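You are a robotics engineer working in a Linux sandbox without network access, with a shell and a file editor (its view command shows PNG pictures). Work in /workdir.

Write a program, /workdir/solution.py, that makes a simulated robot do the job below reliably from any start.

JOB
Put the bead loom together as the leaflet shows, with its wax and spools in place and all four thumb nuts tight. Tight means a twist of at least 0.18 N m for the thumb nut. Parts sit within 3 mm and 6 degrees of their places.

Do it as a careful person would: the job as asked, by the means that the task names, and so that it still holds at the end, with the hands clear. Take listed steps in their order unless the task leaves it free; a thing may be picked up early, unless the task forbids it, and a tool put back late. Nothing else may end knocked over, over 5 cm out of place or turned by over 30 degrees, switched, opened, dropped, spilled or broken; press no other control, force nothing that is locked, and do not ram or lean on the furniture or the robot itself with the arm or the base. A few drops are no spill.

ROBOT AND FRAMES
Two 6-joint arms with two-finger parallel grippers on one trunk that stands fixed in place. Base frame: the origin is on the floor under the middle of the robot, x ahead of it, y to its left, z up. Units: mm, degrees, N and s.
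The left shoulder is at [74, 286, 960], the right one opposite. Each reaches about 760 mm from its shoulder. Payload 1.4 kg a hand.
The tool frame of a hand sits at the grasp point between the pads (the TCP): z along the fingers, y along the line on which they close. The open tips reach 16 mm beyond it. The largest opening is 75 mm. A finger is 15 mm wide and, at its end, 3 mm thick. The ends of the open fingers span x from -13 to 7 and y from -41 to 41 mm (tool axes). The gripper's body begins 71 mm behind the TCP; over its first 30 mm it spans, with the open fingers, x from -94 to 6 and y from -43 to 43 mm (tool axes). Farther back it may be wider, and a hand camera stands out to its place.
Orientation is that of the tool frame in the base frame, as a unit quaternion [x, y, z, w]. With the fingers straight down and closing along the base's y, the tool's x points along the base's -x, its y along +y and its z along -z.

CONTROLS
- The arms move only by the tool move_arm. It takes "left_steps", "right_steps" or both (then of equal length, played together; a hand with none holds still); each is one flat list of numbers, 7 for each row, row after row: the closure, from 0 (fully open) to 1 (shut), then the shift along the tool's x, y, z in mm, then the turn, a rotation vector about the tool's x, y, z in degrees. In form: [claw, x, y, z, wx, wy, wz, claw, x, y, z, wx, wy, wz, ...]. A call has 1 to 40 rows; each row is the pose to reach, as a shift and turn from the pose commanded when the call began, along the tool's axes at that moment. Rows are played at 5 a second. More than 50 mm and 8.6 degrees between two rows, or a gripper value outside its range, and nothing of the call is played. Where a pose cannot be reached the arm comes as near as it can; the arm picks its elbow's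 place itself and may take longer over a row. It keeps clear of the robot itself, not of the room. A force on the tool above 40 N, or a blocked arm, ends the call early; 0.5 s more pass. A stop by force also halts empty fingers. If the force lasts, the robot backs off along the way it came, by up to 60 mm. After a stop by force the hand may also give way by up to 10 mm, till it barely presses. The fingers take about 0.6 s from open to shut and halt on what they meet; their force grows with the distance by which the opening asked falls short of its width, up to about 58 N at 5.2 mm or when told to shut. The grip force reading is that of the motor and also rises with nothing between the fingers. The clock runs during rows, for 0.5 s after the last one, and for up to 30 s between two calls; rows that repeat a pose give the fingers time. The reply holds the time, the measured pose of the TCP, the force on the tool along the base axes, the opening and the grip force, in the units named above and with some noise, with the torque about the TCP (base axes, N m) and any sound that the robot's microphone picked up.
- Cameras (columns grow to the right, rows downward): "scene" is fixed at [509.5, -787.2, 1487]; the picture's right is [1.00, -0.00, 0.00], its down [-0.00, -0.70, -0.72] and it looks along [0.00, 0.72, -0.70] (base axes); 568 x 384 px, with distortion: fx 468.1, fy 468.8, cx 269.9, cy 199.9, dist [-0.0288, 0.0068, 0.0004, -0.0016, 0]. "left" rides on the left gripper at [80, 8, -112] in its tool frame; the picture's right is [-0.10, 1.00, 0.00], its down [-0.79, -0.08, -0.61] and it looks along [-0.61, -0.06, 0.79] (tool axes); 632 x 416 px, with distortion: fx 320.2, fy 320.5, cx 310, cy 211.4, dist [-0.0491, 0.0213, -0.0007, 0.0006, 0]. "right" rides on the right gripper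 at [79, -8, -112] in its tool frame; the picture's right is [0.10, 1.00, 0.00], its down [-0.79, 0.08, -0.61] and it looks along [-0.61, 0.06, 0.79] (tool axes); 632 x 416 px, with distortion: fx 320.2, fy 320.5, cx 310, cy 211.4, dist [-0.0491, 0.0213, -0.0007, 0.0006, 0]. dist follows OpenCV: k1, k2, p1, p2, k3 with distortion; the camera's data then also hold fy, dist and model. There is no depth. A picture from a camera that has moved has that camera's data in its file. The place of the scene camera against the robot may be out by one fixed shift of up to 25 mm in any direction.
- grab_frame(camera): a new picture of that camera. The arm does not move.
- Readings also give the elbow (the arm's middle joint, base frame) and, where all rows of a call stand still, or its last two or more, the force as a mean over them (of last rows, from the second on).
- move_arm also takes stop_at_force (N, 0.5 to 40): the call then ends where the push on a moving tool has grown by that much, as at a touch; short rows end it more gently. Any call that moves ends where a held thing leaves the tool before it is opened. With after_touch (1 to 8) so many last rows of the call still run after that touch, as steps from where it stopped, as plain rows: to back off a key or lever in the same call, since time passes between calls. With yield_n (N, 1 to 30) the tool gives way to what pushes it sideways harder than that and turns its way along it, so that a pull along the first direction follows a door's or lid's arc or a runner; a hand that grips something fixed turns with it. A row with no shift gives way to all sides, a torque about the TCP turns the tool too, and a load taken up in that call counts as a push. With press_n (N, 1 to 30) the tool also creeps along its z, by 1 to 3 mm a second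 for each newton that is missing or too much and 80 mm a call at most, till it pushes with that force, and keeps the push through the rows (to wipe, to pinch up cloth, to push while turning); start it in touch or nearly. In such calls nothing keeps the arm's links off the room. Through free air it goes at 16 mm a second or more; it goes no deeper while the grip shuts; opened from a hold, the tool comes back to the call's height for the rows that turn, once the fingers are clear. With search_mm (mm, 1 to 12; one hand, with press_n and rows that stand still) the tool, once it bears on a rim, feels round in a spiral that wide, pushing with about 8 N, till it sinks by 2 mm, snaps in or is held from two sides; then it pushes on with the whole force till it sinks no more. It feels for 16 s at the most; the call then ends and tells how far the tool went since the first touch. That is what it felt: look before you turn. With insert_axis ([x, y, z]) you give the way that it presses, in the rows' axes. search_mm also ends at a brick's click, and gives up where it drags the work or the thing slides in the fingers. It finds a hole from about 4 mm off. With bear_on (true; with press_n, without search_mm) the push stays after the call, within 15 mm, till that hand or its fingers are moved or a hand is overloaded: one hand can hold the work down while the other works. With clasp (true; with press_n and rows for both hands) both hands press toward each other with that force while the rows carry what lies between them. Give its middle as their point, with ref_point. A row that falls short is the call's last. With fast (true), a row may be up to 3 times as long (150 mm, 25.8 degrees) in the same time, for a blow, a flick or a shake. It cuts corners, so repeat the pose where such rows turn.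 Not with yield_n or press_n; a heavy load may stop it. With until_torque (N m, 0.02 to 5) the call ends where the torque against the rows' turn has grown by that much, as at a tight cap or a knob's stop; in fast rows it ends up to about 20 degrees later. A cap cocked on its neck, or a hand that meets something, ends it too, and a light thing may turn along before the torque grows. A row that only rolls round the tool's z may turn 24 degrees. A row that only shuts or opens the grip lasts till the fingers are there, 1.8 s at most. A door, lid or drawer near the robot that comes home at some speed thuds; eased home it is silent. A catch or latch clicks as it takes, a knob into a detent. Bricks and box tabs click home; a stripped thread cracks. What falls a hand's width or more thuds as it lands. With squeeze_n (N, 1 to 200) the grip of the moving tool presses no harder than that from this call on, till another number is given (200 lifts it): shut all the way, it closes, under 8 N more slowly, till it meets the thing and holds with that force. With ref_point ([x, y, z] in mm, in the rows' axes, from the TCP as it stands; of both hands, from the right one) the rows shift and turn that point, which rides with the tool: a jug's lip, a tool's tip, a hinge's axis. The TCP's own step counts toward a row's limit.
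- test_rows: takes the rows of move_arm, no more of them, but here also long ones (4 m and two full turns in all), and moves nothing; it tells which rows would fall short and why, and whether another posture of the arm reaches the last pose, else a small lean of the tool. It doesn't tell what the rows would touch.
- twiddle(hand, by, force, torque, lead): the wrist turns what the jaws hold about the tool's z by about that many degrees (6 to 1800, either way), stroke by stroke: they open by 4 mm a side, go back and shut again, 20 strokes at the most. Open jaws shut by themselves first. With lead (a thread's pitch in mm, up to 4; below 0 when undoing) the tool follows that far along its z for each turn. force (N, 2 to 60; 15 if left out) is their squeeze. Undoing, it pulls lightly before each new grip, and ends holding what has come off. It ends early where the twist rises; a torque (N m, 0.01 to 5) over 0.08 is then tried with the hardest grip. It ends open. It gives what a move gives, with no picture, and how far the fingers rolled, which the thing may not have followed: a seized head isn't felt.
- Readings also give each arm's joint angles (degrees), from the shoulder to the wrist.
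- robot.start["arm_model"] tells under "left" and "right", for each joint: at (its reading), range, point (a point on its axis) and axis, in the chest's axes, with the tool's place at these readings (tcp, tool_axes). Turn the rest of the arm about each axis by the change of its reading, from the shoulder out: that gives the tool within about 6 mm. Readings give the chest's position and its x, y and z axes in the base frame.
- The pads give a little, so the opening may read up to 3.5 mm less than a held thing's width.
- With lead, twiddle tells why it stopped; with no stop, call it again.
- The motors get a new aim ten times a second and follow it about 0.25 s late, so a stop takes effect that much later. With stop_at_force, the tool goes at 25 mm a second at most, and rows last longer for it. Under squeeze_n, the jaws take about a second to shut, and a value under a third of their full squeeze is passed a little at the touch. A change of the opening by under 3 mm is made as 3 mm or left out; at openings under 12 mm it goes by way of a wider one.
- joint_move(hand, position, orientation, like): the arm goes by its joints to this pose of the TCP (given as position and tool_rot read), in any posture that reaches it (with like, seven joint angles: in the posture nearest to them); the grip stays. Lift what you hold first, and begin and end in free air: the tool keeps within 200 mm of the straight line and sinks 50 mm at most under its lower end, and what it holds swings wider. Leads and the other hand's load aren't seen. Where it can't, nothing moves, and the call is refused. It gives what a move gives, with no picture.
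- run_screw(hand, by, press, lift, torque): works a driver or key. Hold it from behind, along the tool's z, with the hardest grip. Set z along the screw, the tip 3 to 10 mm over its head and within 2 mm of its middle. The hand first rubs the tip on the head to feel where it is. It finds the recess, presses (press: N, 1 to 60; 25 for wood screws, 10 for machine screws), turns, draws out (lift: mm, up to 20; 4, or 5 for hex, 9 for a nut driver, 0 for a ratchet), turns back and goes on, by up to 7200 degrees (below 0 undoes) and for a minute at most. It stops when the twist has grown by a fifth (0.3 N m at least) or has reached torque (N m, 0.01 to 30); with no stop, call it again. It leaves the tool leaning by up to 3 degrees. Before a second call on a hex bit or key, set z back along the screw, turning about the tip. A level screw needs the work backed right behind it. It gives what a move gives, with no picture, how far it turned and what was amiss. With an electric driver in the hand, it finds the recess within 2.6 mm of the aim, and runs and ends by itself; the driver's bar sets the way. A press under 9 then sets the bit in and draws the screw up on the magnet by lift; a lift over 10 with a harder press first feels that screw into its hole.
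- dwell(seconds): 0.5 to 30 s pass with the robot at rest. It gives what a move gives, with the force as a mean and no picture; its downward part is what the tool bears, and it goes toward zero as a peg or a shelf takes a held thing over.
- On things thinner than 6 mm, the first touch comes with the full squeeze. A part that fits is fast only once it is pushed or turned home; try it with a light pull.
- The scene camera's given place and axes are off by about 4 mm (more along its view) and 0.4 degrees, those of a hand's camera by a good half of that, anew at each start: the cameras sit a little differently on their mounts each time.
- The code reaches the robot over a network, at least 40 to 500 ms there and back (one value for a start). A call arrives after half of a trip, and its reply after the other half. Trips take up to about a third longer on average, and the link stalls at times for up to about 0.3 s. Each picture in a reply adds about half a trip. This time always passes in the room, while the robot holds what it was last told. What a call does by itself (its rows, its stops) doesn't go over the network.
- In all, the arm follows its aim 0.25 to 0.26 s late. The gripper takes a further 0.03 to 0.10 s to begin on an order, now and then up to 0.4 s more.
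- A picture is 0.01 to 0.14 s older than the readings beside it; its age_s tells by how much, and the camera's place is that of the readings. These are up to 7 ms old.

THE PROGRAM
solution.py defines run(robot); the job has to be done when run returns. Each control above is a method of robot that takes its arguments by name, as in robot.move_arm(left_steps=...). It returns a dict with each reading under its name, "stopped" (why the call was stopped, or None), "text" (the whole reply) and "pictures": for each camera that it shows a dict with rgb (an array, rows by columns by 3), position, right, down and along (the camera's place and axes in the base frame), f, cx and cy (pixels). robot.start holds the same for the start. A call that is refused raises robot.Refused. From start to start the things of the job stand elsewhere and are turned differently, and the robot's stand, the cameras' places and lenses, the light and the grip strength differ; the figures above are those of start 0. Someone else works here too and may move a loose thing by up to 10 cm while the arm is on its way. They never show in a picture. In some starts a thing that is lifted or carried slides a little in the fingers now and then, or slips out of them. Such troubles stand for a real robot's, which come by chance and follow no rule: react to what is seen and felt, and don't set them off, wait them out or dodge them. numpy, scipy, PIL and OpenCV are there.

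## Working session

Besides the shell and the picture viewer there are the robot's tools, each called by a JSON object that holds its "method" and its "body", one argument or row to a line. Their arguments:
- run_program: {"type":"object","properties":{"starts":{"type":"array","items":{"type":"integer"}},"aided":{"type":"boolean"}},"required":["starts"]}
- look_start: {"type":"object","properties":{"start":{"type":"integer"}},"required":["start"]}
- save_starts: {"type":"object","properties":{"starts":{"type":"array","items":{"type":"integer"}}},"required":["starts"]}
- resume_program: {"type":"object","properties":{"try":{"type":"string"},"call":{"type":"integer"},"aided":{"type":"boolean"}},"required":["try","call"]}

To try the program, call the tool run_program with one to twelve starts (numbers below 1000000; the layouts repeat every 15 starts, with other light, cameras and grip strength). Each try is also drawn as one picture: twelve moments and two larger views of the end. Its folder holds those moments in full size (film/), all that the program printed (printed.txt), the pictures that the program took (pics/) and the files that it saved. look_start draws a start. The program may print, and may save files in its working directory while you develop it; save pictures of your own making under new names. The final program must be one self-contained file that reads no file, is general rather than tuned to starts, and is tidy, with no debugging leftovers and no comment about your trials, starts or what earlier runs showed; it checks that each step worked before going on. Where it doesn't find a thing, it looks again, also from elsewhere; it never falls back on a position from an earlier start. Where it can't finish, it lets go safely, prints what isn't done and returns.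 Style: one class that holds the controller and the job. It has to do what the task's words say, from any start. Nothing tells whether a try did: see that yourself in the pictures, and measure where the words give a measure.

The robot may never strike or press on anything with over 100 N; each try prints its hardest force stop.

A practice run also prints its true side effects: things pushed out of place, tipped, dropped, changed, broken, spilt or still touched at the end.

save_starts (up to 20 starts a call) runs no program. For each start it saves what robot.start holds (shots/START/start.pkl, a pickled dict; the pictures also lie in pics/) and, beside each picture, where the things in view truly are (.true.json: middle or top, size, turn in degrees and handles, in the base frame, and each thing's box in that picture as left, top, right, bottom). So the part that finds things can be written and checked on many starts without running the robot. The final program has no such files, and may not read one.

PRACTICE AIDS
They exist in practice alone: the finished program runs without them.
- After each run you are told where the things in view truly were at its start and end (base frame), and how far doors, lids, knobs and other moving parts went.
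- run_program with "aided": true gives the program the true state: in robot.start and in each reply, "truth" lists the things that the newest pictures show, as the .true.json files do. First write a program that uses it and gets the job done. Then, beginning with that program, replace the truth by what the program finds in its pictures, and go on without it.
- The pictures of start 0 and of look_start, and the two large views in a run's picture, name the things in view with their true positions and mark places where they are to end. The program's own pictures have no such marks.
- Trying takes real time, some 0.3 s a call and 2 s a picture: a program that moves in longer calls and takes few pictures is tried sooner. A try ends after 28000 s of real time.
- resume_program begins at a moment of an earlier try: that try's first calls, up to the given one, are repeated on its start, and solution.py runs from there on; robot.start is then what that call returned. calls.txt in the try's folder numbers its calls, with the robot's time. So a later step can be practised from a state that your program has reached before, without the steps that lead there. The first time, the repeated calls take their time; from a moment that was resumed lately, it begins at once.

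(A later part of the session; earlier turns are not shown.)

```bash
cd /workdir && cat src/60_motion.py
```

```text
# ---------------------------------------------------------------------------------------- robot

STEPS = ("wax", "spool", "side", "roller", "comb", "nut")
SQUEEZE = dict(wax=18.0, spool=22.0, side=50.0, roller=35.0, comb=40.0, nut=30.0)
NUT_SQUEEZE, SEATED_TORQUE, TIGHT_TORQUE, LAST_STROKE = 46.0, 0.24, 0.26, 56.0
# A dying shake of the joints, which leaves each in the middle of its friction.
SHAKE = np.outer([1, -0.8, 0.6, -0.45, 0.3, -0.15, 0], [0.5, 0.5, -0.6, 1, 1, 1])
# Where to try next, time after time, when a part doesn't find its way in.
WANDER = np.array([[0, 0, 0]] * 3 + [carry(turn(Z, 137.5 * n), (1.2 + 0.15 * n) * X) for n in range(7)])


class Setback(Exception):
    """A step didn't go as planned; it may be tried again."""


class Deadlock(Exception):
    """Trying again is of no use."""


class LoomBuilder:
    """Holds the controller and the job."""

    def __init__(self, robot):
        self.robot, self.reply = robot, robot.start
        self.world = new_world(robot.start)
        self.aims = dict(self.world.read)
        self.openings = dict.fromkeys(HANDS, FULL_OPENING)
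        self.searches = dict.fromkeys(COUNTS, 0)

    # ------------------------------------------------------------------------------------ moving

    def play(self, hand, aims, openings=None, **options):
        """Moves through poses as the arm reads them; tells whether it came through without a stop."""
        aims = np.array(aims).reshape(-1, 4, 4)
        openings = np.broadcast_to(self.openings[hand] if openings is None else openings, len(aims))
        while len(aims):
            rows = np.c_[1 - openings / FULL_OPENING, untwist(inverse(self.aims[hand]) @ aims)][:40]
            count = np.argmax(np.append(np.linalg.norm(rows[:, 4:], axis=1) > 165, True))
            self.reply = self.robot.move_arm(**{hand + "_steps": rows[:count].ravel().tolist()}, **options)
            note_readings(self.world, self.reply)
            self.aims[hand], self.openings[hand] = aims[count - 1], openings[count - 1]
            if self.reply["stopped"] or "out of reach" in self.reply["text"]:
                self.aims[hand] = self.world.read[hand]
                return False
            aims, openings = aims[count:], openings[count:]
        return True

    def grip(self, hand, opening, **options):
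        self.play(hand, [self.aims[hand]] * 2, opening, **options)

    def held(self, hand):
        return next((part for part in self.world.parts if part.known and part.parent == hand), None)

    def travel(self, hand, goal, opening=None):
        """Takes the tool through free air to a true pose."""
        world, load = self.world, self.held(hand)
        opening = self.openings[hand] if opening is None else opening
        points = hand_points(max(opening, world.opening[hand]))
        if load:
            points = np.vstack([points, carry(inverse(where(world, hand)) @ where(world, load), part_points(load.kind))])
        corners = route(world, hand, height_maps(world), points, self.aims[hand], reading_for(world, hand, goal))
        if corners is None:
            raise Setback("there is no clear way for the hand")
        legs = [joint_path(world.arms[hand], leg, 42.0, 8.0) for leg in zip(corners, corners[1:])]
        if not self.play(hand, np.concatenate([np.concatenate([leg, leg[-1:]]) for leg in legs])[:-1], opening):
            raise Setback("the arm was stopped on its way")

    def slide(self, hand, goal, step=12.0, shake=0.0):
        """Takes the tool straight to a true pose, and shakes it there if asked."""
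        arm, aims = self.world.arms[hand], blend(self.aims[hand], reading_for(self.world, hand, goal), step)
        if shake:
            aims = np.concatenate([aims, forward(arm, joints_for(arm, aims[-1])[0] + shake * SHAKE)[0]])
        if not self.play(hand, aims):
            raise Setback("the arm was stopped")

    def settle(self, hand, goal):
        """Brings the tool to rest at a true pose in free air; what it then lacks is made up for from here on."""
        for _ in range(3):
            self.slide(hand, goal, shake=1.0)
            miss = untwist(inverse(self.aims[hand]) @ self.world.read[hand])
            if np.linalg.norm(miss[:3]) > 4 and self.reply[hand + "_contact_force"][2] > 5:
                raise Setback("the hand bears on something")
            self.aims[hand] = self.aims[hand] @ twist(0.7 * miss)
            if np.linalg.norm(miss[:3]) < 3.5 and np.linalg.norm(miss[3:]) < 1.2:
                return

    def reach(self, hand, goal, leeway=1.5):
        """Takes the tool straight down to a true pose among the parts; where friction holds it off, it comes down anew."""
        self.slide(hand, goal, 8.0)
        for allowed in (leeway, 2.8, 3.5):
            miss = goal[:3, 3] - where(self.world, hand)[:3, 3]
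            if np.linalg.norm(miss) > allowed:
                self.play(hand, shift(np.clip(0.85 * miss, -6, 6) + np.outer([6, 6, 0], Z)) @ self.aims[hand])

    def above(self, hand, goal, height):
        """The pose that far over the goal, or as far as the arm can."""
        raised = shift(np.linspace(height, 0, 12)[:, None] * Z) @ goal
        return raised[np.argmax(np.append(joints_for(self.world.arms[hand], reading_for(self.world, hand, raised))[1][:-1] > 1.5, True))]

    def stance(self, hand, swivel, radius, height, lean):
        """A pose over the table, swivelled outwards from straight ahead; it leans more if the wrist needs that."""
        arm, yaw = self.world.arms[hand], swivel if hand == "left" else -swivel
        tools = standing(*arm.base[:2], yaw, height) @ shift(radius * X) @ pointing(0, lean + np.arange(0, 60, 2.0))
        return tools[np.argmax(joints_for(arm, reading_for(self.world, hand, tools))[1] > 3)]

    def park(self, hand):
        goal = self.stance(hand, 45, 250, 1000, 0)
        if np.linalg.norm(goal[:3, 3] - where(self.world, hand)[:3, 3]) > 40:
            self.travel(hand, goal)

    def make_way_for(self, hand):
        self.park(HANDS[1 - HANDS.index(hand)])

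    # ------------------------------------------------------------------------------------ seeing

    def look(self, camera, kinds=(), picture=None):
        """Takes a picture, follows the known parts in it and looks for missed ones and those of the given kinds."""
        world = self.world
        view = prepare(world, picture or self.robot.grab_frame(camera=camera)["pictures"][camera], camera)
        if camera in world.unmounted and not self.held(camera) and fit_fingers(world, view, camera):
            world.unmounted.remove(camera)
        follow_parts(world, view)
        kinds = {*kinds, *(part.kind for part in world.parts if part.known and part.parent is None and part.fit and part.misses)}
        kinds = [kind for kind in kinds if camera != "scene" or not SHAPES[kind].round]
        discover(world, view, kinds)
        for part in world.parts:
            if part.kind in kinds and part.kind in STEPS and part.misses and not part.known:
                recheck(world, view, part)
        return view

    def glance(self, hand, swivel, radius, height, kinds):
        self.make_way_for(hand)
        self.travel(hand, self.stance(hand, swivel, radius, height, -4), SHUT)
        self.look(hand, kinds)

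    def look_over(self, kinds):
        """Looks at the whole table, with the arms out of the way."""
        for hand in HANDS:
            self.park(hand)
        self.look("scene", kinds)

    def survey(self):
        """Finds the parts, first in the start's pictures and then from over the table."""
        world, kinds = self.world, [kind for kind in COUNTS if kind != "roller"]
        for camera in ("scene", *HANDS):
            self.look(camera, kinds, self.robot.start["pictures"][camera])
        for hand, swivels in (("left", (-45, -15, 20)), ("right", (-40, 0, 35))):
            for swivel in swivels:
                self.glance(hand, swivel, 290, 975, kinds)
        self.look_over(kinds)
        for kind in ("bed", "rest"):
            self.search(kind, lambda: getattr(world, kind).known)
        for roller, slot in zip([part for part in world.parts if part.kind == "roller"], REST_SLOTS):
            set_part(world, roller, world.rest, slot, [3, 0.7, 0.5, 0, 0.3, 0.5])

    def look_at(self, hand, point, roll, kinds):
        """Looks at a point from as steeply above as the arm can, with the point beside the fingers in the picture."""
        world, arm = self.world, self.world.arms[hand]
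        aim = world.mounts[hand][:3, 3] + 310 * unit(np.array([-0.35, 0.0, 1.0]))
        yaw = np.degrees(np.arctan2(*(point - arm.base)[1::-1]))
        tools = shift(point) @ pointing(yaw, np.arange(-12, 46, 2.0), roll) @ shift(-aim)
        tools = tools[joints_for(arm, reading_for(world, hand, tools))[1] > 6]
        if not len(tools):
            raise Setback("the hand can't get there to look")
        self.make_way_for(hand)
        self.travel(hand, tools[0], SHUT)
        self.look(hand, kinds)

    def search(self, kind, found):
        """Looks for a kind of part from one place after another, first where one was lost."""
        if found():
            return
        world, roll = self.world, (0, 50, -50)[self.searches[kind] % 3]
        lost = [where(world, part)[:2, 3] for part in world.parts if part.kind == kind and not part.known and part.misses]
        spots = [np.array([x, y]) for x in (300.0, 470.0, 640.0) for y in (-90, 90, -270, 270, -450, 450)]
        if lost:
            spots = lost + sorted(spots, key=lambda spot: np.linalg.norm(spot - lost[0]))
        for number, spot in enumerate(spots):
            empty = [hand for hand in HANDS if not self.held(hand)]
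            for hand in sorted(empty, key=lambda hand: np.linalg.norm(world.arms[hand].base[:2] - spot))[:2 if number < 5 else 1]:
                with suppress(Setback):
                    self.look_at(hand, np.append(spot, TABLE), roll, [kind])
                if found():
                    return
        self.searches[kind] += 1
        self.look_over([kind])
        if not found():
            raise (Setback if self.searches[kind] < 3 else Deadlock)(f"a {kind} can't be found")

    def confirm_bed(self):
        """Tells whether the last picture showed the bed where it should be; if not, finds it anew."""
        bed = self.world.bed
        if not bed.fit or bed.fit.count < 80 or bed.fit.support > 0.36:
            return True
        lose(self.world, bed)
        self.look_over(["bed"])
        self.search("bed", lambda: bed.known)
        return False

    def watch_load(self, move):
        """Makes sure that the part is still in the hand, and measures how it sits there."""
        if abs(self.world.opening[move.hand] - move.width) > 6:
            lose(self.world, move.part)
            raise Setback(f"the {move.part.kind} isn't in the hand")
        self.look(move.hand)

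    # --------------------------------------------------------------------------- taking and placing

    def approach(self, move):
        """Brings the fingers down to the part, looking twice on the way; returns the pose that they were to take."""
        world, hand, part = self.world, move.hand, move.part
        planned, clear = where(world, part) @ move.take, max(part.model.body[3], 14.0)
        self.make_way_for(hand)
        self.travel(hand, self.above(hand, planned, clear + 45), move.opening)
        for height in (clear + 8, None):
            loosen(world, part, on_table(2.0, 0.1 if part.model.round else 1.5))
            self.look(hand, [part.kind] if part.parent is None else [])
            if part.misses:
                lose(world, part)
                raise Setback(f"the {part.kind} isn't where it was")
            goal = where(world, part) @ move.take
            change = untwist(inverse(planned) @ goal)
            if np.linalg.norm(change[:3]) > 15 or np.linalg.norm(change[3:]) > 8:
                raise Setback(f"the {part.kind} stands elsewhere")
            if height:
                self.settle(hand, self.above(hand, goal, height))
        self.reach(hand, goal)
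        return goal

    def drag(self, move):
        """Draws the part along the table and looks where it has got to."""
        world, hand, part = self.world, move.hand, move.part
        self.approach(move)
        lose(world, part, move.place)
        self.slide(hand, move.place @ move.take, 7.0)
        self.slide(hand, self.above(hand, move.place @ move.take, 50))
        self.search(part.kind, lambda: part.known)

    def take(self, move):
        """Grips the part and lifts it clear."""
        world, hand, part = self.world, move.hand, move.part
        goal = self.approach(move)
        miss = untwist(inverse(where(world, hand)) @ goal) * [1, 0, 1, 0, 1, 0]
        self.grip(hand, 0.0, squeeze_n=SQUEEZE[part.kind])
        askew = abs(move.take[0, 1]) if part.kind == "comb" else 0.0
        set_part(world, part, hand, twist(miss) @ inverse(move.grip), [1.0 + 10 * askew, 0.5, 1.0, 1.5, 1.0, 1.0])
        self.slide(hand, self.above(hand, where(world, hand), max(part.model.body[3], 14.0) + 30), 10.0)
        self.watch_load(move)

    def tool_for(self, move, height=0.0):
        """The tool's pose that holds the part, as it now sits in the hand, this far over its place."""
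        world = self.world
        tools = alike_tools(move.part.kind, inverse(where(world, move.hand)) @ where(world, move.part))
        tool = tools[np.argmax(np.einsum("nij,ij->n", tools[:, :3, :3], move.put[:3, :3]))]
        return shift(height * Z) @ where(world, move.parent) @ move.place @ tool

    def departure(self, move):
        return departure(move.part.kind, inverse(where(self.world, move.parent) @ move.place) @ where(self.world, move.part))

    def bring(self, move):
        """Carries the part over its place and lowers it all the way."""
        world, hand = self.world, move.hand
        entry = ENTRY[move.part.kind] if move.parent else 0.0
        for _ in range(4):
            hover = self.above(hand, self.tool_for(move), entry + 28)
            if np.linalg.norm((hover - where(world, hand))[:2, 3]) > 10:
                self.travel(hand, hover)
            loosen(world, world.bed, on_table(1.0, 0.3))
            self.watch_load(move)
            if not self.confirm_bed() or np.linalg.norm((self.tool_for(move) - hover)[:2, 3]) > 25:
                continue
            for _ in range(3):
                self.settle(hand, self.above(hand, self.tool_for(move), entry + 10))
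                self.watch_load(move)
                if self.departure(move)[0] < 2.5:
                    break
            if self.lower(move, entry) or move.parent is None:
                return
            self.slide(hand, self.above(hand, where(world, hand), entry + 20 - self.departure(move)[1]), 6.0)
        raise Setback(f"the {move.part.kind} doesn't go into its place")

    def lower(self, move, entry):
        """Lets the part down under a light push, steering and shaking it in; tells whether it came home."""
        world, trim, lowest, stalls = self.world, np.zeros(3), np.inf, 0
        while stalls < len(WANDER) - 1:
            miss = (where(world, move.part) - where(world, move.parent) @ move.place)[:3, 3]
            height, aside = miss[2], miss * [1, 1, 0]
            lowest, stalls = (height, 0) if height < lowest - 1.5 else (lowest, stalls + 1)
            if height < 1.2 or (stalls > 1 and height < np.clip(entry / 2, 3, 4)):
                return True
            entered = height < entry - 3
            if not entered or (stalls and np.linalg.norm(aside) > 1.5):
                trim = np.clip(trim + 0.7 * (WANDER[stalls] - aside), -6, 6)
            level = max(height - (15 if entered else 7.5 + stalls / 3), -4.5 - stalls)
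            self.slide(move.hand, shift(trim) @ self.tool_for(move, level), 3.5, 0.8 + stalls / 12 if stalls else 0.0)
            if stalls % 2:
                loosen(world, world.bed, on_table(0.5, 0.2))
                self.watch_load(move)
        return False

    def release(self, move):
        """Lets go, backs off and checks that the part sits where it should."""
        world, hand, part = self.world, move.hand, move.part
        self.grip(hand, move.width + 9)
        hand_over(world, part, move.parent)
        loosen(world, part, [1, 1, 1, 2, 2, 1])
        loosen(world, world.bed, on_table(1.0, 0.5))
        self.slide(hand, self.above(hand, where(world, hand), max(part.model.body[3], 14.0) + 25), 12.0)
        self.look(hand)
        if move.parent is None:
            return
        for roll in (0, 60, -60):
            sideways, upwards, angle = self.departure(move)
            if part.seen and sideways < 3 and upwards < 3 and angle < 6:
                return fit_in(world, part, move.place)
            loosen(world, part, [1.5, 1.5, 1.5, 3, 3, 2])
            with suppress(Setback):
                self.look_at(hand, where(world, part)[:3, 3], roll, [])
        hand_over(world, part, None)
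        raise Setback(f"the {part.kind} doesn't sit in its place")

    def set_aside(self, hand):
        """Puts what the hand holds on a free spot of the table."""
        world, part = self.world, self.held(hand)
        width, maps = grips_for(part.kind).width, height_maps(world)
        tools = alike_tools(part.kind, inverse(where(world, hand)) @ where(world, part))
        tools, spots = tools[::1 + len(tools) // 24], free_spots(world, part.kind, maps, 40)
        costs = effort(world, hand, maps, spots[:, None] @ tools, hand_points(width + 9), 25)
        if not np.isfinite(costs).any():
            raise Setback(f"there is no free spot for the {part.kind}")
        spot, tool = np.unravel_index(np.argmin(costs), costs.shape)
        move = Record(hand=hand, part=part, parent=None, place=spots[spot], put=tools[tool], width=width)
        self.bring(move)
        self.release(move)

    def recover(self):
        """After a setback: raises the hands and empties them."""
        world = self.world
        for hand in HANDS:
            load = self.held(hand)
            if load and abs(world.opening[hand] - grips_for(load.kind).width) > 6:
                lose(world, load)
            if not self.held(hand) and self.openings[hand] == 0:
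                self.grip(hand, min(world.opening[hand] + 12, FULL_OPENING))
            tool = where(world, hand)
            if tool[2, 3] < TABLE + 150:
                self.settle(hand, self.above(hand, tool, TABLE + 160 - tool[2, 3]))
            if self.held(hand):
                self.set_aside(hand)

    # ---------------------------------------------------------------------------------- thumb nuts

    def stroke(self, hand, nut, tools, squeeze, last):
        """Grips a nut, turns it along the tool poses and swings the open fingers back.

        A running stroke ends where the twist rises; a last stroke goes on while the fingers slip.
        Tells whether the nut resisted.
        """
        world = self.world
        loosen(world, world.bed, on_table(0.7, 0.4))
        loosen(world, nut, [0, 0, 0.3, 0, 0, 0])
        self.look(hand)
        tools = where(world, nut) @ (tools[:int(LAST_STROKE / STROKE_STEP) + 1] if last else tools)
        self.reach(hand, tools[0], 2.8)
        self.grip(hand, 0.0, squeeze_n=squeeze)
        rows, resisted = reading_for(world, hand, shift(-1.5 * Z) @ tools[:0:-2 if last else -4][::-1]), False
        if abs(world.opening[hand] - grips_for("nut").width) < 4:
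            through = self.play(hand, rows) if last else self.play(hand, rows, until_torque=SEATED_TORQUE, fast=True)
            resisted = through and self.reply[hand + "_wrist_torque"][2] > TIGHT_TORQUE if last else not through
        done = np.argmax(np.einsum("nij,ij->n", tools[:, :3, :3], where(world, hand)[:3, :3]))
        nut.turned += done * STROKE_STEP
        nut.base[2, 3] = seats("nut")[0][2, 3] - min(nut.turned / 360 * NUT_PITCH, NUT_TRAVEL)
        back = reading_for(world, hand, shift(6 * Z) @ tools[:done + 1:6][::-1])
        if not self.play(hand, [self.aims[hand], *back], NUT_OPENING, fast=True):
            raise Setback("the hand was stopped at a nut")
        return resisted

    def tighten(self, nut):
        """Runs a nut down its stud and draws it tight; both the count of its turns and the twist have to show that."""
        world, full = self.world, 360 * NUT_TRAVEL / NUT_PITCH
        seat = standing(*nut.base[:2, 3], 0, seats("nut")[0][2, 3] - NUT_TRAVEL)
        plan = strokes_for(world, height_maps(world, nut), where(world, world.bed) @ seat)
        hand, span, resisted = plan.hand, (len(plan.tools) - 1) * STROKE_STEP, 0
        if span < 36:
            raise Setback("a nut can't be reached for turning")
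        self.make_way_for(hand)
        self.travel(hand, self.above(hand, where(world, nut) @ plan.tools[0], 30), NUT_OPENING)
        self.look(hand)
        if not self.confirm_bed():
            raise Setback("the bed stands elsewhere")
        self.settle(hand, self.above(hand, where(world, nut) @ plan.tools[0], 14))
        for number in range(10 + int(1.2 * max(full - nut.turned, 0) / span)):
            overdue = nut.turned > full + 200
            last = resisted > 0 or (overdue and number % 2 == 1)
            resisted = resisted + 1 if self.stroke(hand, nut, plan.tools, 200.0 if overdue else NUT_SQUEEZE, last) else 0
            if last and resisted and (nut.turned > full + 20 or resisted > 3):
                fit_in(world, nut, seat)
                return self.slide(hand, self.above(hand, where(world, hand), 30))
        raise Setback("a nut doesn't come tight")

    # ------------------------------------------------------------------------------------ the job

    def advance(self, kind):
        """Does the next thing for this step of the leaflet; tells whether there was any."""
        world = self.world
        parts = [part for part in world.parts if part.kind == kind]
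        slack = [part for part in parts if part.parent is world.bed]
        if not world.bed.known:
            self.search("bed", lambda: world.bed.known)
        elif slack:
            self.tighten(slack[0])
        elif parts and not any(part.known for part in parts):
            self.search(kind, lambda: any(part.known for part in parts))
        elif parts:
            move = plan_move(world, kind)
            if not np.isfinite(move.cost):
                lose(world, move.part)
                raise Setback(f"a {kind} can't be reached")
            if move.grip is None:
                self.drag(move)
            else:
                self.take(move)
                self.bring(move)
                self.release(move)
        else:
            return False
        return True

    def complete(self, kind):
        """Works at one step of the leaflet till it is done, or has gone wrong too often."""
        setbacks, troubled = 0, False
        while True:
            try:
                if troubled:
                    self.recover()
                troubled = False
                if not self.advance(kind):
                    return
            except (Setback, self.robot.Refused) as setback:
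                setbacks, troubled = setbacks + 1, True
                print(f"Setback: {setback}.")
                if setbacks > 4 + 2 * COUNTS[kind]:
                    raise

    def undone(self):
        """What is still missing from the loom."""
        world = self.world
        missing = [f"{len(free_seats(world, kind))} x {kind} not in place" for kind in STEPS if free_seats(world, kind)]
        slack = sum(part.kind == "nut" for part in world.parts)
        return missing + [f"{slack} x nut not tight"] * (slack > 0)

    def build(self):
        try:
            self.survey()
            for kind in STEPS:
                self.complete(kind)
        except (Setback, Deadlock, self.robot.Refused) as setback:
            print(f"Giving up: {setback}.")
        for action in (self.recover, lambda: self.park("left"), lambda: self.park("right")):
            try:
                action()
            except (Setback, self.robot.Refused) as setback:
                print(f"While withdrawing: {setback}.")
        print("Not done: " + "; ".join(self.undone()) + "." if self.undone() else "The loom is assembled.")


def run(robot):
    LoomBuilder(robot).build()
```

```bash
cd /workdir && cat src/20_shapes.py
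```

```text
# --------------------------------------------------------------------------------------- shapes

def shape(colours, body, boxes=(), rods=(), lines=(), circles=(), lean=0.0):
    """A part's model: solid boxes (low, high) and rods (end, end, radius), and the edges to look for.

    The body (half length, half width, bottom, top) gives the points that have to show the part's
    colours, and round it pairs of points of which at least one must not.
    """
    def arrays(items):
        return [[np.array(value, float) for value in item] for item in items]

    def outline(grow, z):
        if model.round:
            return ring(z * Z, Z, length + grow, 14)[0]
        x, y = length + grow, width + grow
        points = [[u, sign * y, z] for sign in (-1, 1) for u in np.linspace(-x, x, 8)]
        points += [[sign * x, v, z] for sign in (-1, 1) for v in np.linspace(-y, y, 5)[1:-1]]
        return carry(turn(X, lean), points)

    length, width, bottom, top = body
    model = Record(colours=colours, body=body, round=length == width, lines=arrays(lines), circles=arrays(circles),
                   boxes=[(np.minimum(a, b), np.maximum(a, b)) for a, b in arrays(boxes)], rods=arrays(rods))
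    margin = 2.0 + width / 25
    model.inside = np.vstack([outline(-margin, top - 1), outline(-margin, bottom + 1)[::2], outline(-0.6 * width, top)[::2]])
    model.around = np.stack([outline(margin, bottom), outline(margin, top)])
    model.hulls = [box_corners(low, high) for low, high in model.boxes]
    model.hulls += [np.vstack([ring(end, unit(b - a), radius, 16)[0] for end in (a, b)]) for a, b, radius in model.rods]
    model.hulls = model.hulls or [outline(0, top)]
    model.corners = np.vstack(model.hulls)
    return model


def joined(model, other, at):
    """A model with another fixed to it, at a pose that is turned by quarter turns only."""
    return Record(**{**vars(model), "colours": model.colours + " " + other.colours,
                     "lines": model.lines + [carry(at, line) for line in other.lines],
                     "circles": model.circles + [(carry(at, c), at[:3, :3] @ axis, r) for c, axis, r in other.circles],
                     "rods": model.rods + [(*carry(at, [a, b]), radius) for a, b, radius in other.rods],
                     "boxes": model.boxes + [np.sort(carry(at, box), axis=0) for box in other.boxes],
                     "hulls": model.hulls + [carry(at, hull) for hull in other.hulls]})


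def box_corners(low, high):
    return np.array([[x, y, z] for x in (low[0], high[0]) for y in (low[1], high[1]) for z in (low[2], high[2])], float)


def box_edges(low, high):
    corners = box_corners(low, high)
    return [(corners[i], corners[i + bit]) for i in range(8) for bit in (1, 2, 4) if not i & bit]


def skin(low, high, spacing):
    """Points on the faces of a box."""
    axes = [np.linspace(a, b, 2 + int((b - a) / spacing)) for a, b in zip(low, high)]
    grid = np.stack(np.meshgrid(*axes), axis=-1).reshape(-1, 3)
    return grid[(np.isclose(grid, low) | np.isclose(grid, high)).any(axis=1)]


def ring(centre, axis, radius, count):
    """Points round a circle, and its direction at each."""
    first = unit(np.cross(axis, X if abs(axis[0]) < 0.7 else Y))
    angles = np.arange(count)[:, None] * 2 * np.pi / count
    spokes = np.cos(angles) * first + np.sin(angles) * np.cross(axis, first)
    return centre + radius * spokes, np.cross(axis, spokes)


def build_shapes():
    """The models of all parts. Long parts lie along their x; all but the roller have z = 0 below."""
    both = (-1, 1)
    posts = [([i * STUD_X, j * STUD_Y], STUD_TOP - 0.8, 2.9) for i in both for j in both]
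    posts += [([i * PEG_X, 0], PEG_TOP - 0.6, 2.9) for i in both]
    slab = ([-150, -70, 0], [150, 70, BED_TOP - 1.5])
    bed = shape("brown", (150, 70, 0, BED_TOP), [slab],
                [([*at, BED_TOP], [*at, top], radius) for at, top, radius in posts], box_edges(*slab),
                [([*at, top], Z, radius) for at, top, radius in posts] + [((RING_TOP - 0.8) * Z, Z, r) for r in (17.1, 19.4)])

    inner, outer, top, half = NOTCH_X - 5.7, NOTCH_X + 5.7, SIDE_HEIGHT, 9.15
    profile = [(138, 0), (138, top - 3), (135, top), (outer + 2, top), (outer, top - 3), (outer, NOTCH_FLOOR),
               (inner, NOTCH_FLOOR), (inner, top - 3), (inner - 1.5, top)]
    profile += [(-x, z) for x, z in reversed(profile)]
    side = shape("pale", (138, half, 0, top),
                 [([-138, -half, 0], [138, half, NOTCH_FLOOR]), ([-inner, -half, 0], [inner, half, top - 2]),
                  ([1.5 - inner, -half, 0], [inner - 1.5, half, top])]
                 + [([i * outer, -half, 0], [i * 138, half, top - 3]) for i in both],
                 lines=[([x, j * half, z], [u, j * half, w]) for j in both
                        for (x, z), (u, w) in zip(profile, profile[1:] + profile[:1])]
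                 + [([x, -half, z], [x, half, z]) for x, z in profile],
                 circles=[([i * STUD_X, 0, top], Z, 3.8) for i in both])

    top = COMB_HEIGHT - 0.7
    bar = ([-62, -11, 0], [62, 11, top])
    comb = shape("brown", (62, 11, 0, top), [bar], [([-30, 0, top + 3], [30, 0, top + 3], 3.0)], box_edges(*bar),
                 [([i * STUD_Y, 0, top], Z, 3.6) for i in both])
    turned = ((-39.0, 39.0, 13.0), (39.0, 40.0, 12.0), (40.0, 62.0, 4.3), (62.0, 72.0, 9.3), (63.7, 70.3, 11.0))
    turned += tuple((-b, -a, radius) for a, b, radius in turned[1:])
    roller = shape("pale", (39.4, 11, -5, 5), rods=[(a * X, b * X, radius) for a, b, radius in turned],
                   circles=[(i * x * X, X, r) for i in both for x, r in ((39, 13), (40, 12), (63.7, 11), (70.3, 11), (72, 9.3))])
    board = ([-85, -62, 0], [85, 62, 6.4])
    rest = shape("pale", (85, 62, 0, 6.4),
                 [board] + [([i * 46, j * REST_AXLE_X + k * 6, 6], [i * 54, j * REST_AXLE_X + k * 12, 26])
                            for i in both for j in both for k in both], lines=box_edges(*board))
    nut = shape("yellow white", (13, 13, 6.4, 16.3),
                rods=[(0 * Z, 7.4 * Z, 7.2), (7.4 * Z, 15.3 * Z, 13.4), (15.3 * Z, 16.2 * Z, 12.6)],
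                circles=[(z * Z, Z, r) for z, r in ((7.4, 13.4), (15.3, 13.5), (16.2, 12.6), (16.2, 3.1))])
    wax = shape("yellow", (16, 16, 0, 19), rods=[(0 * Z, 18.5 * Z, 15.8)],
                circles=[(0 * Z, Z, 15.8), (18.5 * Z, Z, 15.8), (19.6 * Z, Z, 14.5)])
    spool = shape("red pale", (13.5, 13.5, 0, 39.3),
                  rods=[(0 * Z, 3 * Z, 13.5), (3 * Z, 36.3 * Z, 13.0), (36.3 * Z, 39.3 * Z, 13.5)],
                  circles=[(z * Z, Z, r) for z, r in ((0, 13.5), (3, 13), (36.3, 13.5), (39.3, 13.5), (39.3, 3.4))])
    sheet = carry(shift(6 * Z) @ turn(X, LEAFLET_SLOPE), [[-210, 0, 0], [210, 0, 0], [210, 297, 0], [-210, 297, 0]])
    leaflet = shape("print", (210, 148.5, 0, 0), lines=zip(sheet, np.roll(sheet, 1, axis=0)), lean=LEAFLET_SLOPE)
    for points in (leaflet.inside, leaflet.around, leaflet.corners, *leaflet.hulls):
        points += sheet.mean(axis=0)
    return dict(bed=bed, leaflet=leaflet, rest=rest, side=side, comb=comb, roller=roller, spool=spool, wax=wax, nut=nut)


def finger_shape(opening):
    """The outline of the fingers as the hand's own camera sees it."""
    outline = np.array([[6, 20.95, -42], [6, 11.46, -20], [3.92, 8.26, -4], [5.88, 3.32, 16], [5.88, 0.4, 16],
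                        [-6.02, 0.4, 16], [-24.13, 0.88, -4], [-38.63, 2.01, -20]]) + opening / 2 * Y
    both = [outline * [1, sign, 1] for sign in (-1, 1)]
    return Record(colours="", lines=[edge for line in both for edge in zip(line, line[1:])],
                  boxes=[], rods=[], circles=[], corners=np.vstack(both))


SHAPES = build_shapes()
PLATFORM_TOP = skin([-100, -425, 858], [164, 425, 858], 12)


def edge_points(model, eye, spacing):
    """Points on a model's edges and outlines as seen from eye, and the edge's direction at each."""
    lines, points, directions = list(model.lines), [], []
    for a, b, radius in model.rods:
        axis = unit(b - a)
        across = eye - a - axis * ((eye - a) @ axis)
        near = min(radius / np.linalg.norm(across), 1.0)
        for sign in (-1, 1):
            rim = radius * (near * unit(across) + sign * np.sqrt(1 - near ** 2) * np.cross(axis, unit(across)))
            lines.append((a + rim, b + rim))
    for a, b in lines:
        count = max(1, int(np.linalg.norm(b - a) / spacing))
        points.append(a + (np.arange(count)[:, None] + 0.5) / count * (b - a))
        directions.append(np.tile(unit(b - a), (count, 1)))
    for centre, axis, radius in model.circles:
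        on_ring, along = ring(centre, axis, radius, max(10, int(6.3 * radius / spacing)))
        points.append(on_ring)
        directions.append(along)
    return np.vstack(points), np.vstack(directions)


def hides(model, eye, points, skin=0.25):
    """For each point, whether the model's solids stand between it and the eye."""
    rays = points - eye
    rays[np.abs(rays) < 1e-9] = 1e-9
    hidden = np.zeros(len(points), bool)
    for low, high in model.boxes:
        first, second = (low + skin - eye) / rays, (high - skin - eye) / rays
        enter, leave = np.minimum(first, second).max(axis=1), np.maximum(first, second).min(axis=1)
        hidden |= (enter < leave) & (enter < 1) & (leave > 0)
    for a, b, radius in model.rods:
        axis, start = unit(b - a), eye - a
        along, height = rays @ axis, start @ axis
        across, off = rays - along[:, None] * axis, start - height * axis
        square, mixed = (across ** 2).sum(axis=1), across @ off
        root = np.sqrt(np.maximum(mixed ** 2 - square * (off @ off - (radius - skin) ** 2), 0))
        first, second = (skin - height) / along, (np.linalg.norm(b - a) - skin - height) / along
        enter = np.maximum((-mixed - root) / square, np.minimum(first, second))
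        leave = np.minimum((-mixed + root) / square, np.maximum(first, second))
        hidden |= (enter < leave) & (enter < 1) & (leave > 0)
    return hidden


def hand_hulls(opening):
    """Convex pieces of the gripper in the tool frame."""
    hulls = [box_corners([-94, -45, -101], [6, 45, -71]), box_corners([-94, -opening / 2, -72], [6, opening / 2, -58])]
    for sign in (-1, 1):
        levels = [[[x, sign * (opening / 2 + y), z] for x in (back, FINGER_FRONT) for y in (0, thickness)]
                  for z, back, thickness in FINGER]
        hulls += [np.array(lower + upper) for lower, upper in zip(levels, levels[1:])]
    return hulls


# ------------------------------------------------------------------------------------- pictures

def read_picture(picture):
    axes = Rotation.from_matrix(np.transpose([picture["right"], picture["down"], picture["along"]])).as_matrix()
    rgb = np.asarray(picture["rgb"])
    return Record(rgb=rgb, image=cv2.GaussianBlur(rgb.astype(np.float32), (0, 0), 0.5),
                  size=np.array(rgb.shape[1::-1]), given=pose(axes, picture["position"]),
                  focal=np.array([picture["f"], picture.get("fy", picture["f"])]),
                  centre=np.array([picture["cx"], picture["cy"]]),
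                  distortion=np.array(picture.get("dist", np.zeros(5)), float),
                  blocked=np.zeros(rgb.shape[:2], bool), edges={})


def project(view, points):
    """Pixels for points in the camera's frame; what lies behind the camera lands far outside."""
    k1, k2, p1, p2, _ = view.distortion
    depth = np.maximum(points[..., 2], 1.0)
    x, y = points[..., 0] / depth, points[..., 1] / depth
    square = np.minimum(x * x + y * y, 2.0)
    radial = 1 + square * (k1 + square * k2)
    bend_x, bend_y = np.clip(x, -2, 2), np.clip(y, -2, 2)
    pixels = np.stack([x * radial + 2 * p1 * bend_x * bend_y + p2 * (square + 2 * bend_x ** 2),
                       y * radial + 2 * p2 * bend_x * bend_y + p1 * (square + 2 * bend_y ** 2)], axis=-1)
    return np.clip(pixels * view.focal + view.centre, -9999, 9999)


def in_sight(view, pixels, border=3):
    inside = ((pixels > border) & (pixels < view.size - 1 - border)).all(axis=-1)
    columns, rows = np.moveaxis(np.where(inside[..., None], np.round(pixels), 0).astype(int), -1, 0)
    return inside & ~view.blocked[rows, columns]


def silhouette(view, hulls):
    """The pixels that convex solids, given in the camera's frame, cover."""
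    mask = np.zeros(view.blocked.shape, np.uint8)
    for hull in hulls:
        ahead = hull[hull[:, 2] > 15]
        if len(ahead) >= 3:
            outline = cv2.convexHull(np.round(project(view, ahead) * 8).astype(np.int32))
            cv2.fillConvexPoly(mask, outline, 1, shift=3)
    return mask


def visible_edges(view, model, placed, solids, pitch=3.0):
    """The model's edge points that the view shows, their pixels and normals; poses are in the camera's frame."""
    eye = inverse(placed)[:3, 3]
    nearest = np.linalg.norm(eye - np.clip(eye, model.corners.min(axis=0), model.corners.max(axis=0)))
    spacing = 0.8 * pitch * max(nearest, 40.0) / view.focal[0]
    points, directions = edge_points(model, eye, spacing)
    seen = carry(placed, points)
    pixels = project(view, seen)
    along = (project(view, carry(placed, points + 0.1 * directions)) - pixels) / 0.1
    length = np.linalg.norm(along, axis=1)
    keep = np.flatnonzero((seen[:, 2] > 20) & in_sight(view, pixels) & (length * seen[:, 2] > 0.15 * view.focal[0]))
    keep = keep[np.diff(np.floor(np.cumsum(length[keep]) * spacing / pitch), prepend=-1) > 0]
    for other, at in solids:
        if len(keep):
            back = inverse(at)
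            keep = keep[~hides(other, back[:3, 3], carry(back, seen[keep]))]
    along = along[keep] / length[keep, None]
    return points[keep], pixels[keep], np.c_[along[:, 1], -along[:, 0]]


def edge_maps(view, reach):
    """For six directions of the normal, how strong an edge lies within about that many pixels."""
    if reach not in view.edges:
        across, down = (cv2.Sobel(cv2.GaussianBlur(view.image, (0, 0), 0.8), -1, *order) / 8 for order in ((1, 0), (0, 1)))
        level, disc = view.image.mean(axis=2) + 25, cv2.getStructuringElement(cv2.MORPH_ELLIPSE, (2 * (reach // 2) + 1,) * 2)
        view.edges[reach] = []
        for cosine, sine in zip(np.cos(np.arange(6) * np.pi / 6).tolist(), np.sin(np.arange(6) * np.pi / 6).tolist()):
            square, askew = (np.linalg.norm(a * across + b * down, axis=2) for a, b in ((cosine, sine), (-sine, cosine)))
            strength = np.maximum((square - 2 * askew) / level - 0.015, 0)
            view.edges[reach].append(cv2.GaussianBlur(cv2.dilate(strength / (strength + 0.04), disc), (0, 0), reach / 2))
    return np.array(view.edges[reach])


def find_steps(view, pixels, normals, reach):
    """For each pixel, the strongest colour steps along its normal: their offsets and strengths (0 to 1)."""
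    offsets = np.arange(-reach - 1, reach + 1.01, 0.5)
    line = pixels[:, None] + offsets[:, None] * normals[:, None]
    aside = np.c_[-normals[:, 1], normals[:, 0]][:, None]
    before, middle, after = (cv2.remap(view.image, (line + side * aside).astype(np.float32), None, cv2.INTER_LINEAR,
                                       borderMode=cv2.BORDER_REPLICATE) for side in (-1, 0, 1))
    profile = (before + middle + after) / 3
    slope = np.linalg.norm(profile[:, 2:] - profile[:, :-2], axis=2)
    askew = np.linalg.norm(after - before, axis=2)[:, 2:-2] / 2
    left, peak, right = slope[:, :-2], slope[:, 1:-1], slope[:, 2:]
    fine = np.clip(0.25 * (left - right) / np.minimum(left - 2 * peak + right, -1e-6), -0.3, 0.3)
    strength = np.maximum((peak - askew) / (profile[:, 2:-2].mean(axis=2) + 25) - 0.025, 0)
    strength *= (peak >= left) & (peak > right)
    best = np.argsort(-strength, axis=1)[:, :6]
    strength = np.take_along_axis(strength, best, axis=1)
    return np.take_along_axis(offsets[2:-2] + fine, best, axis=1), strength / (strength + 0.1)
```

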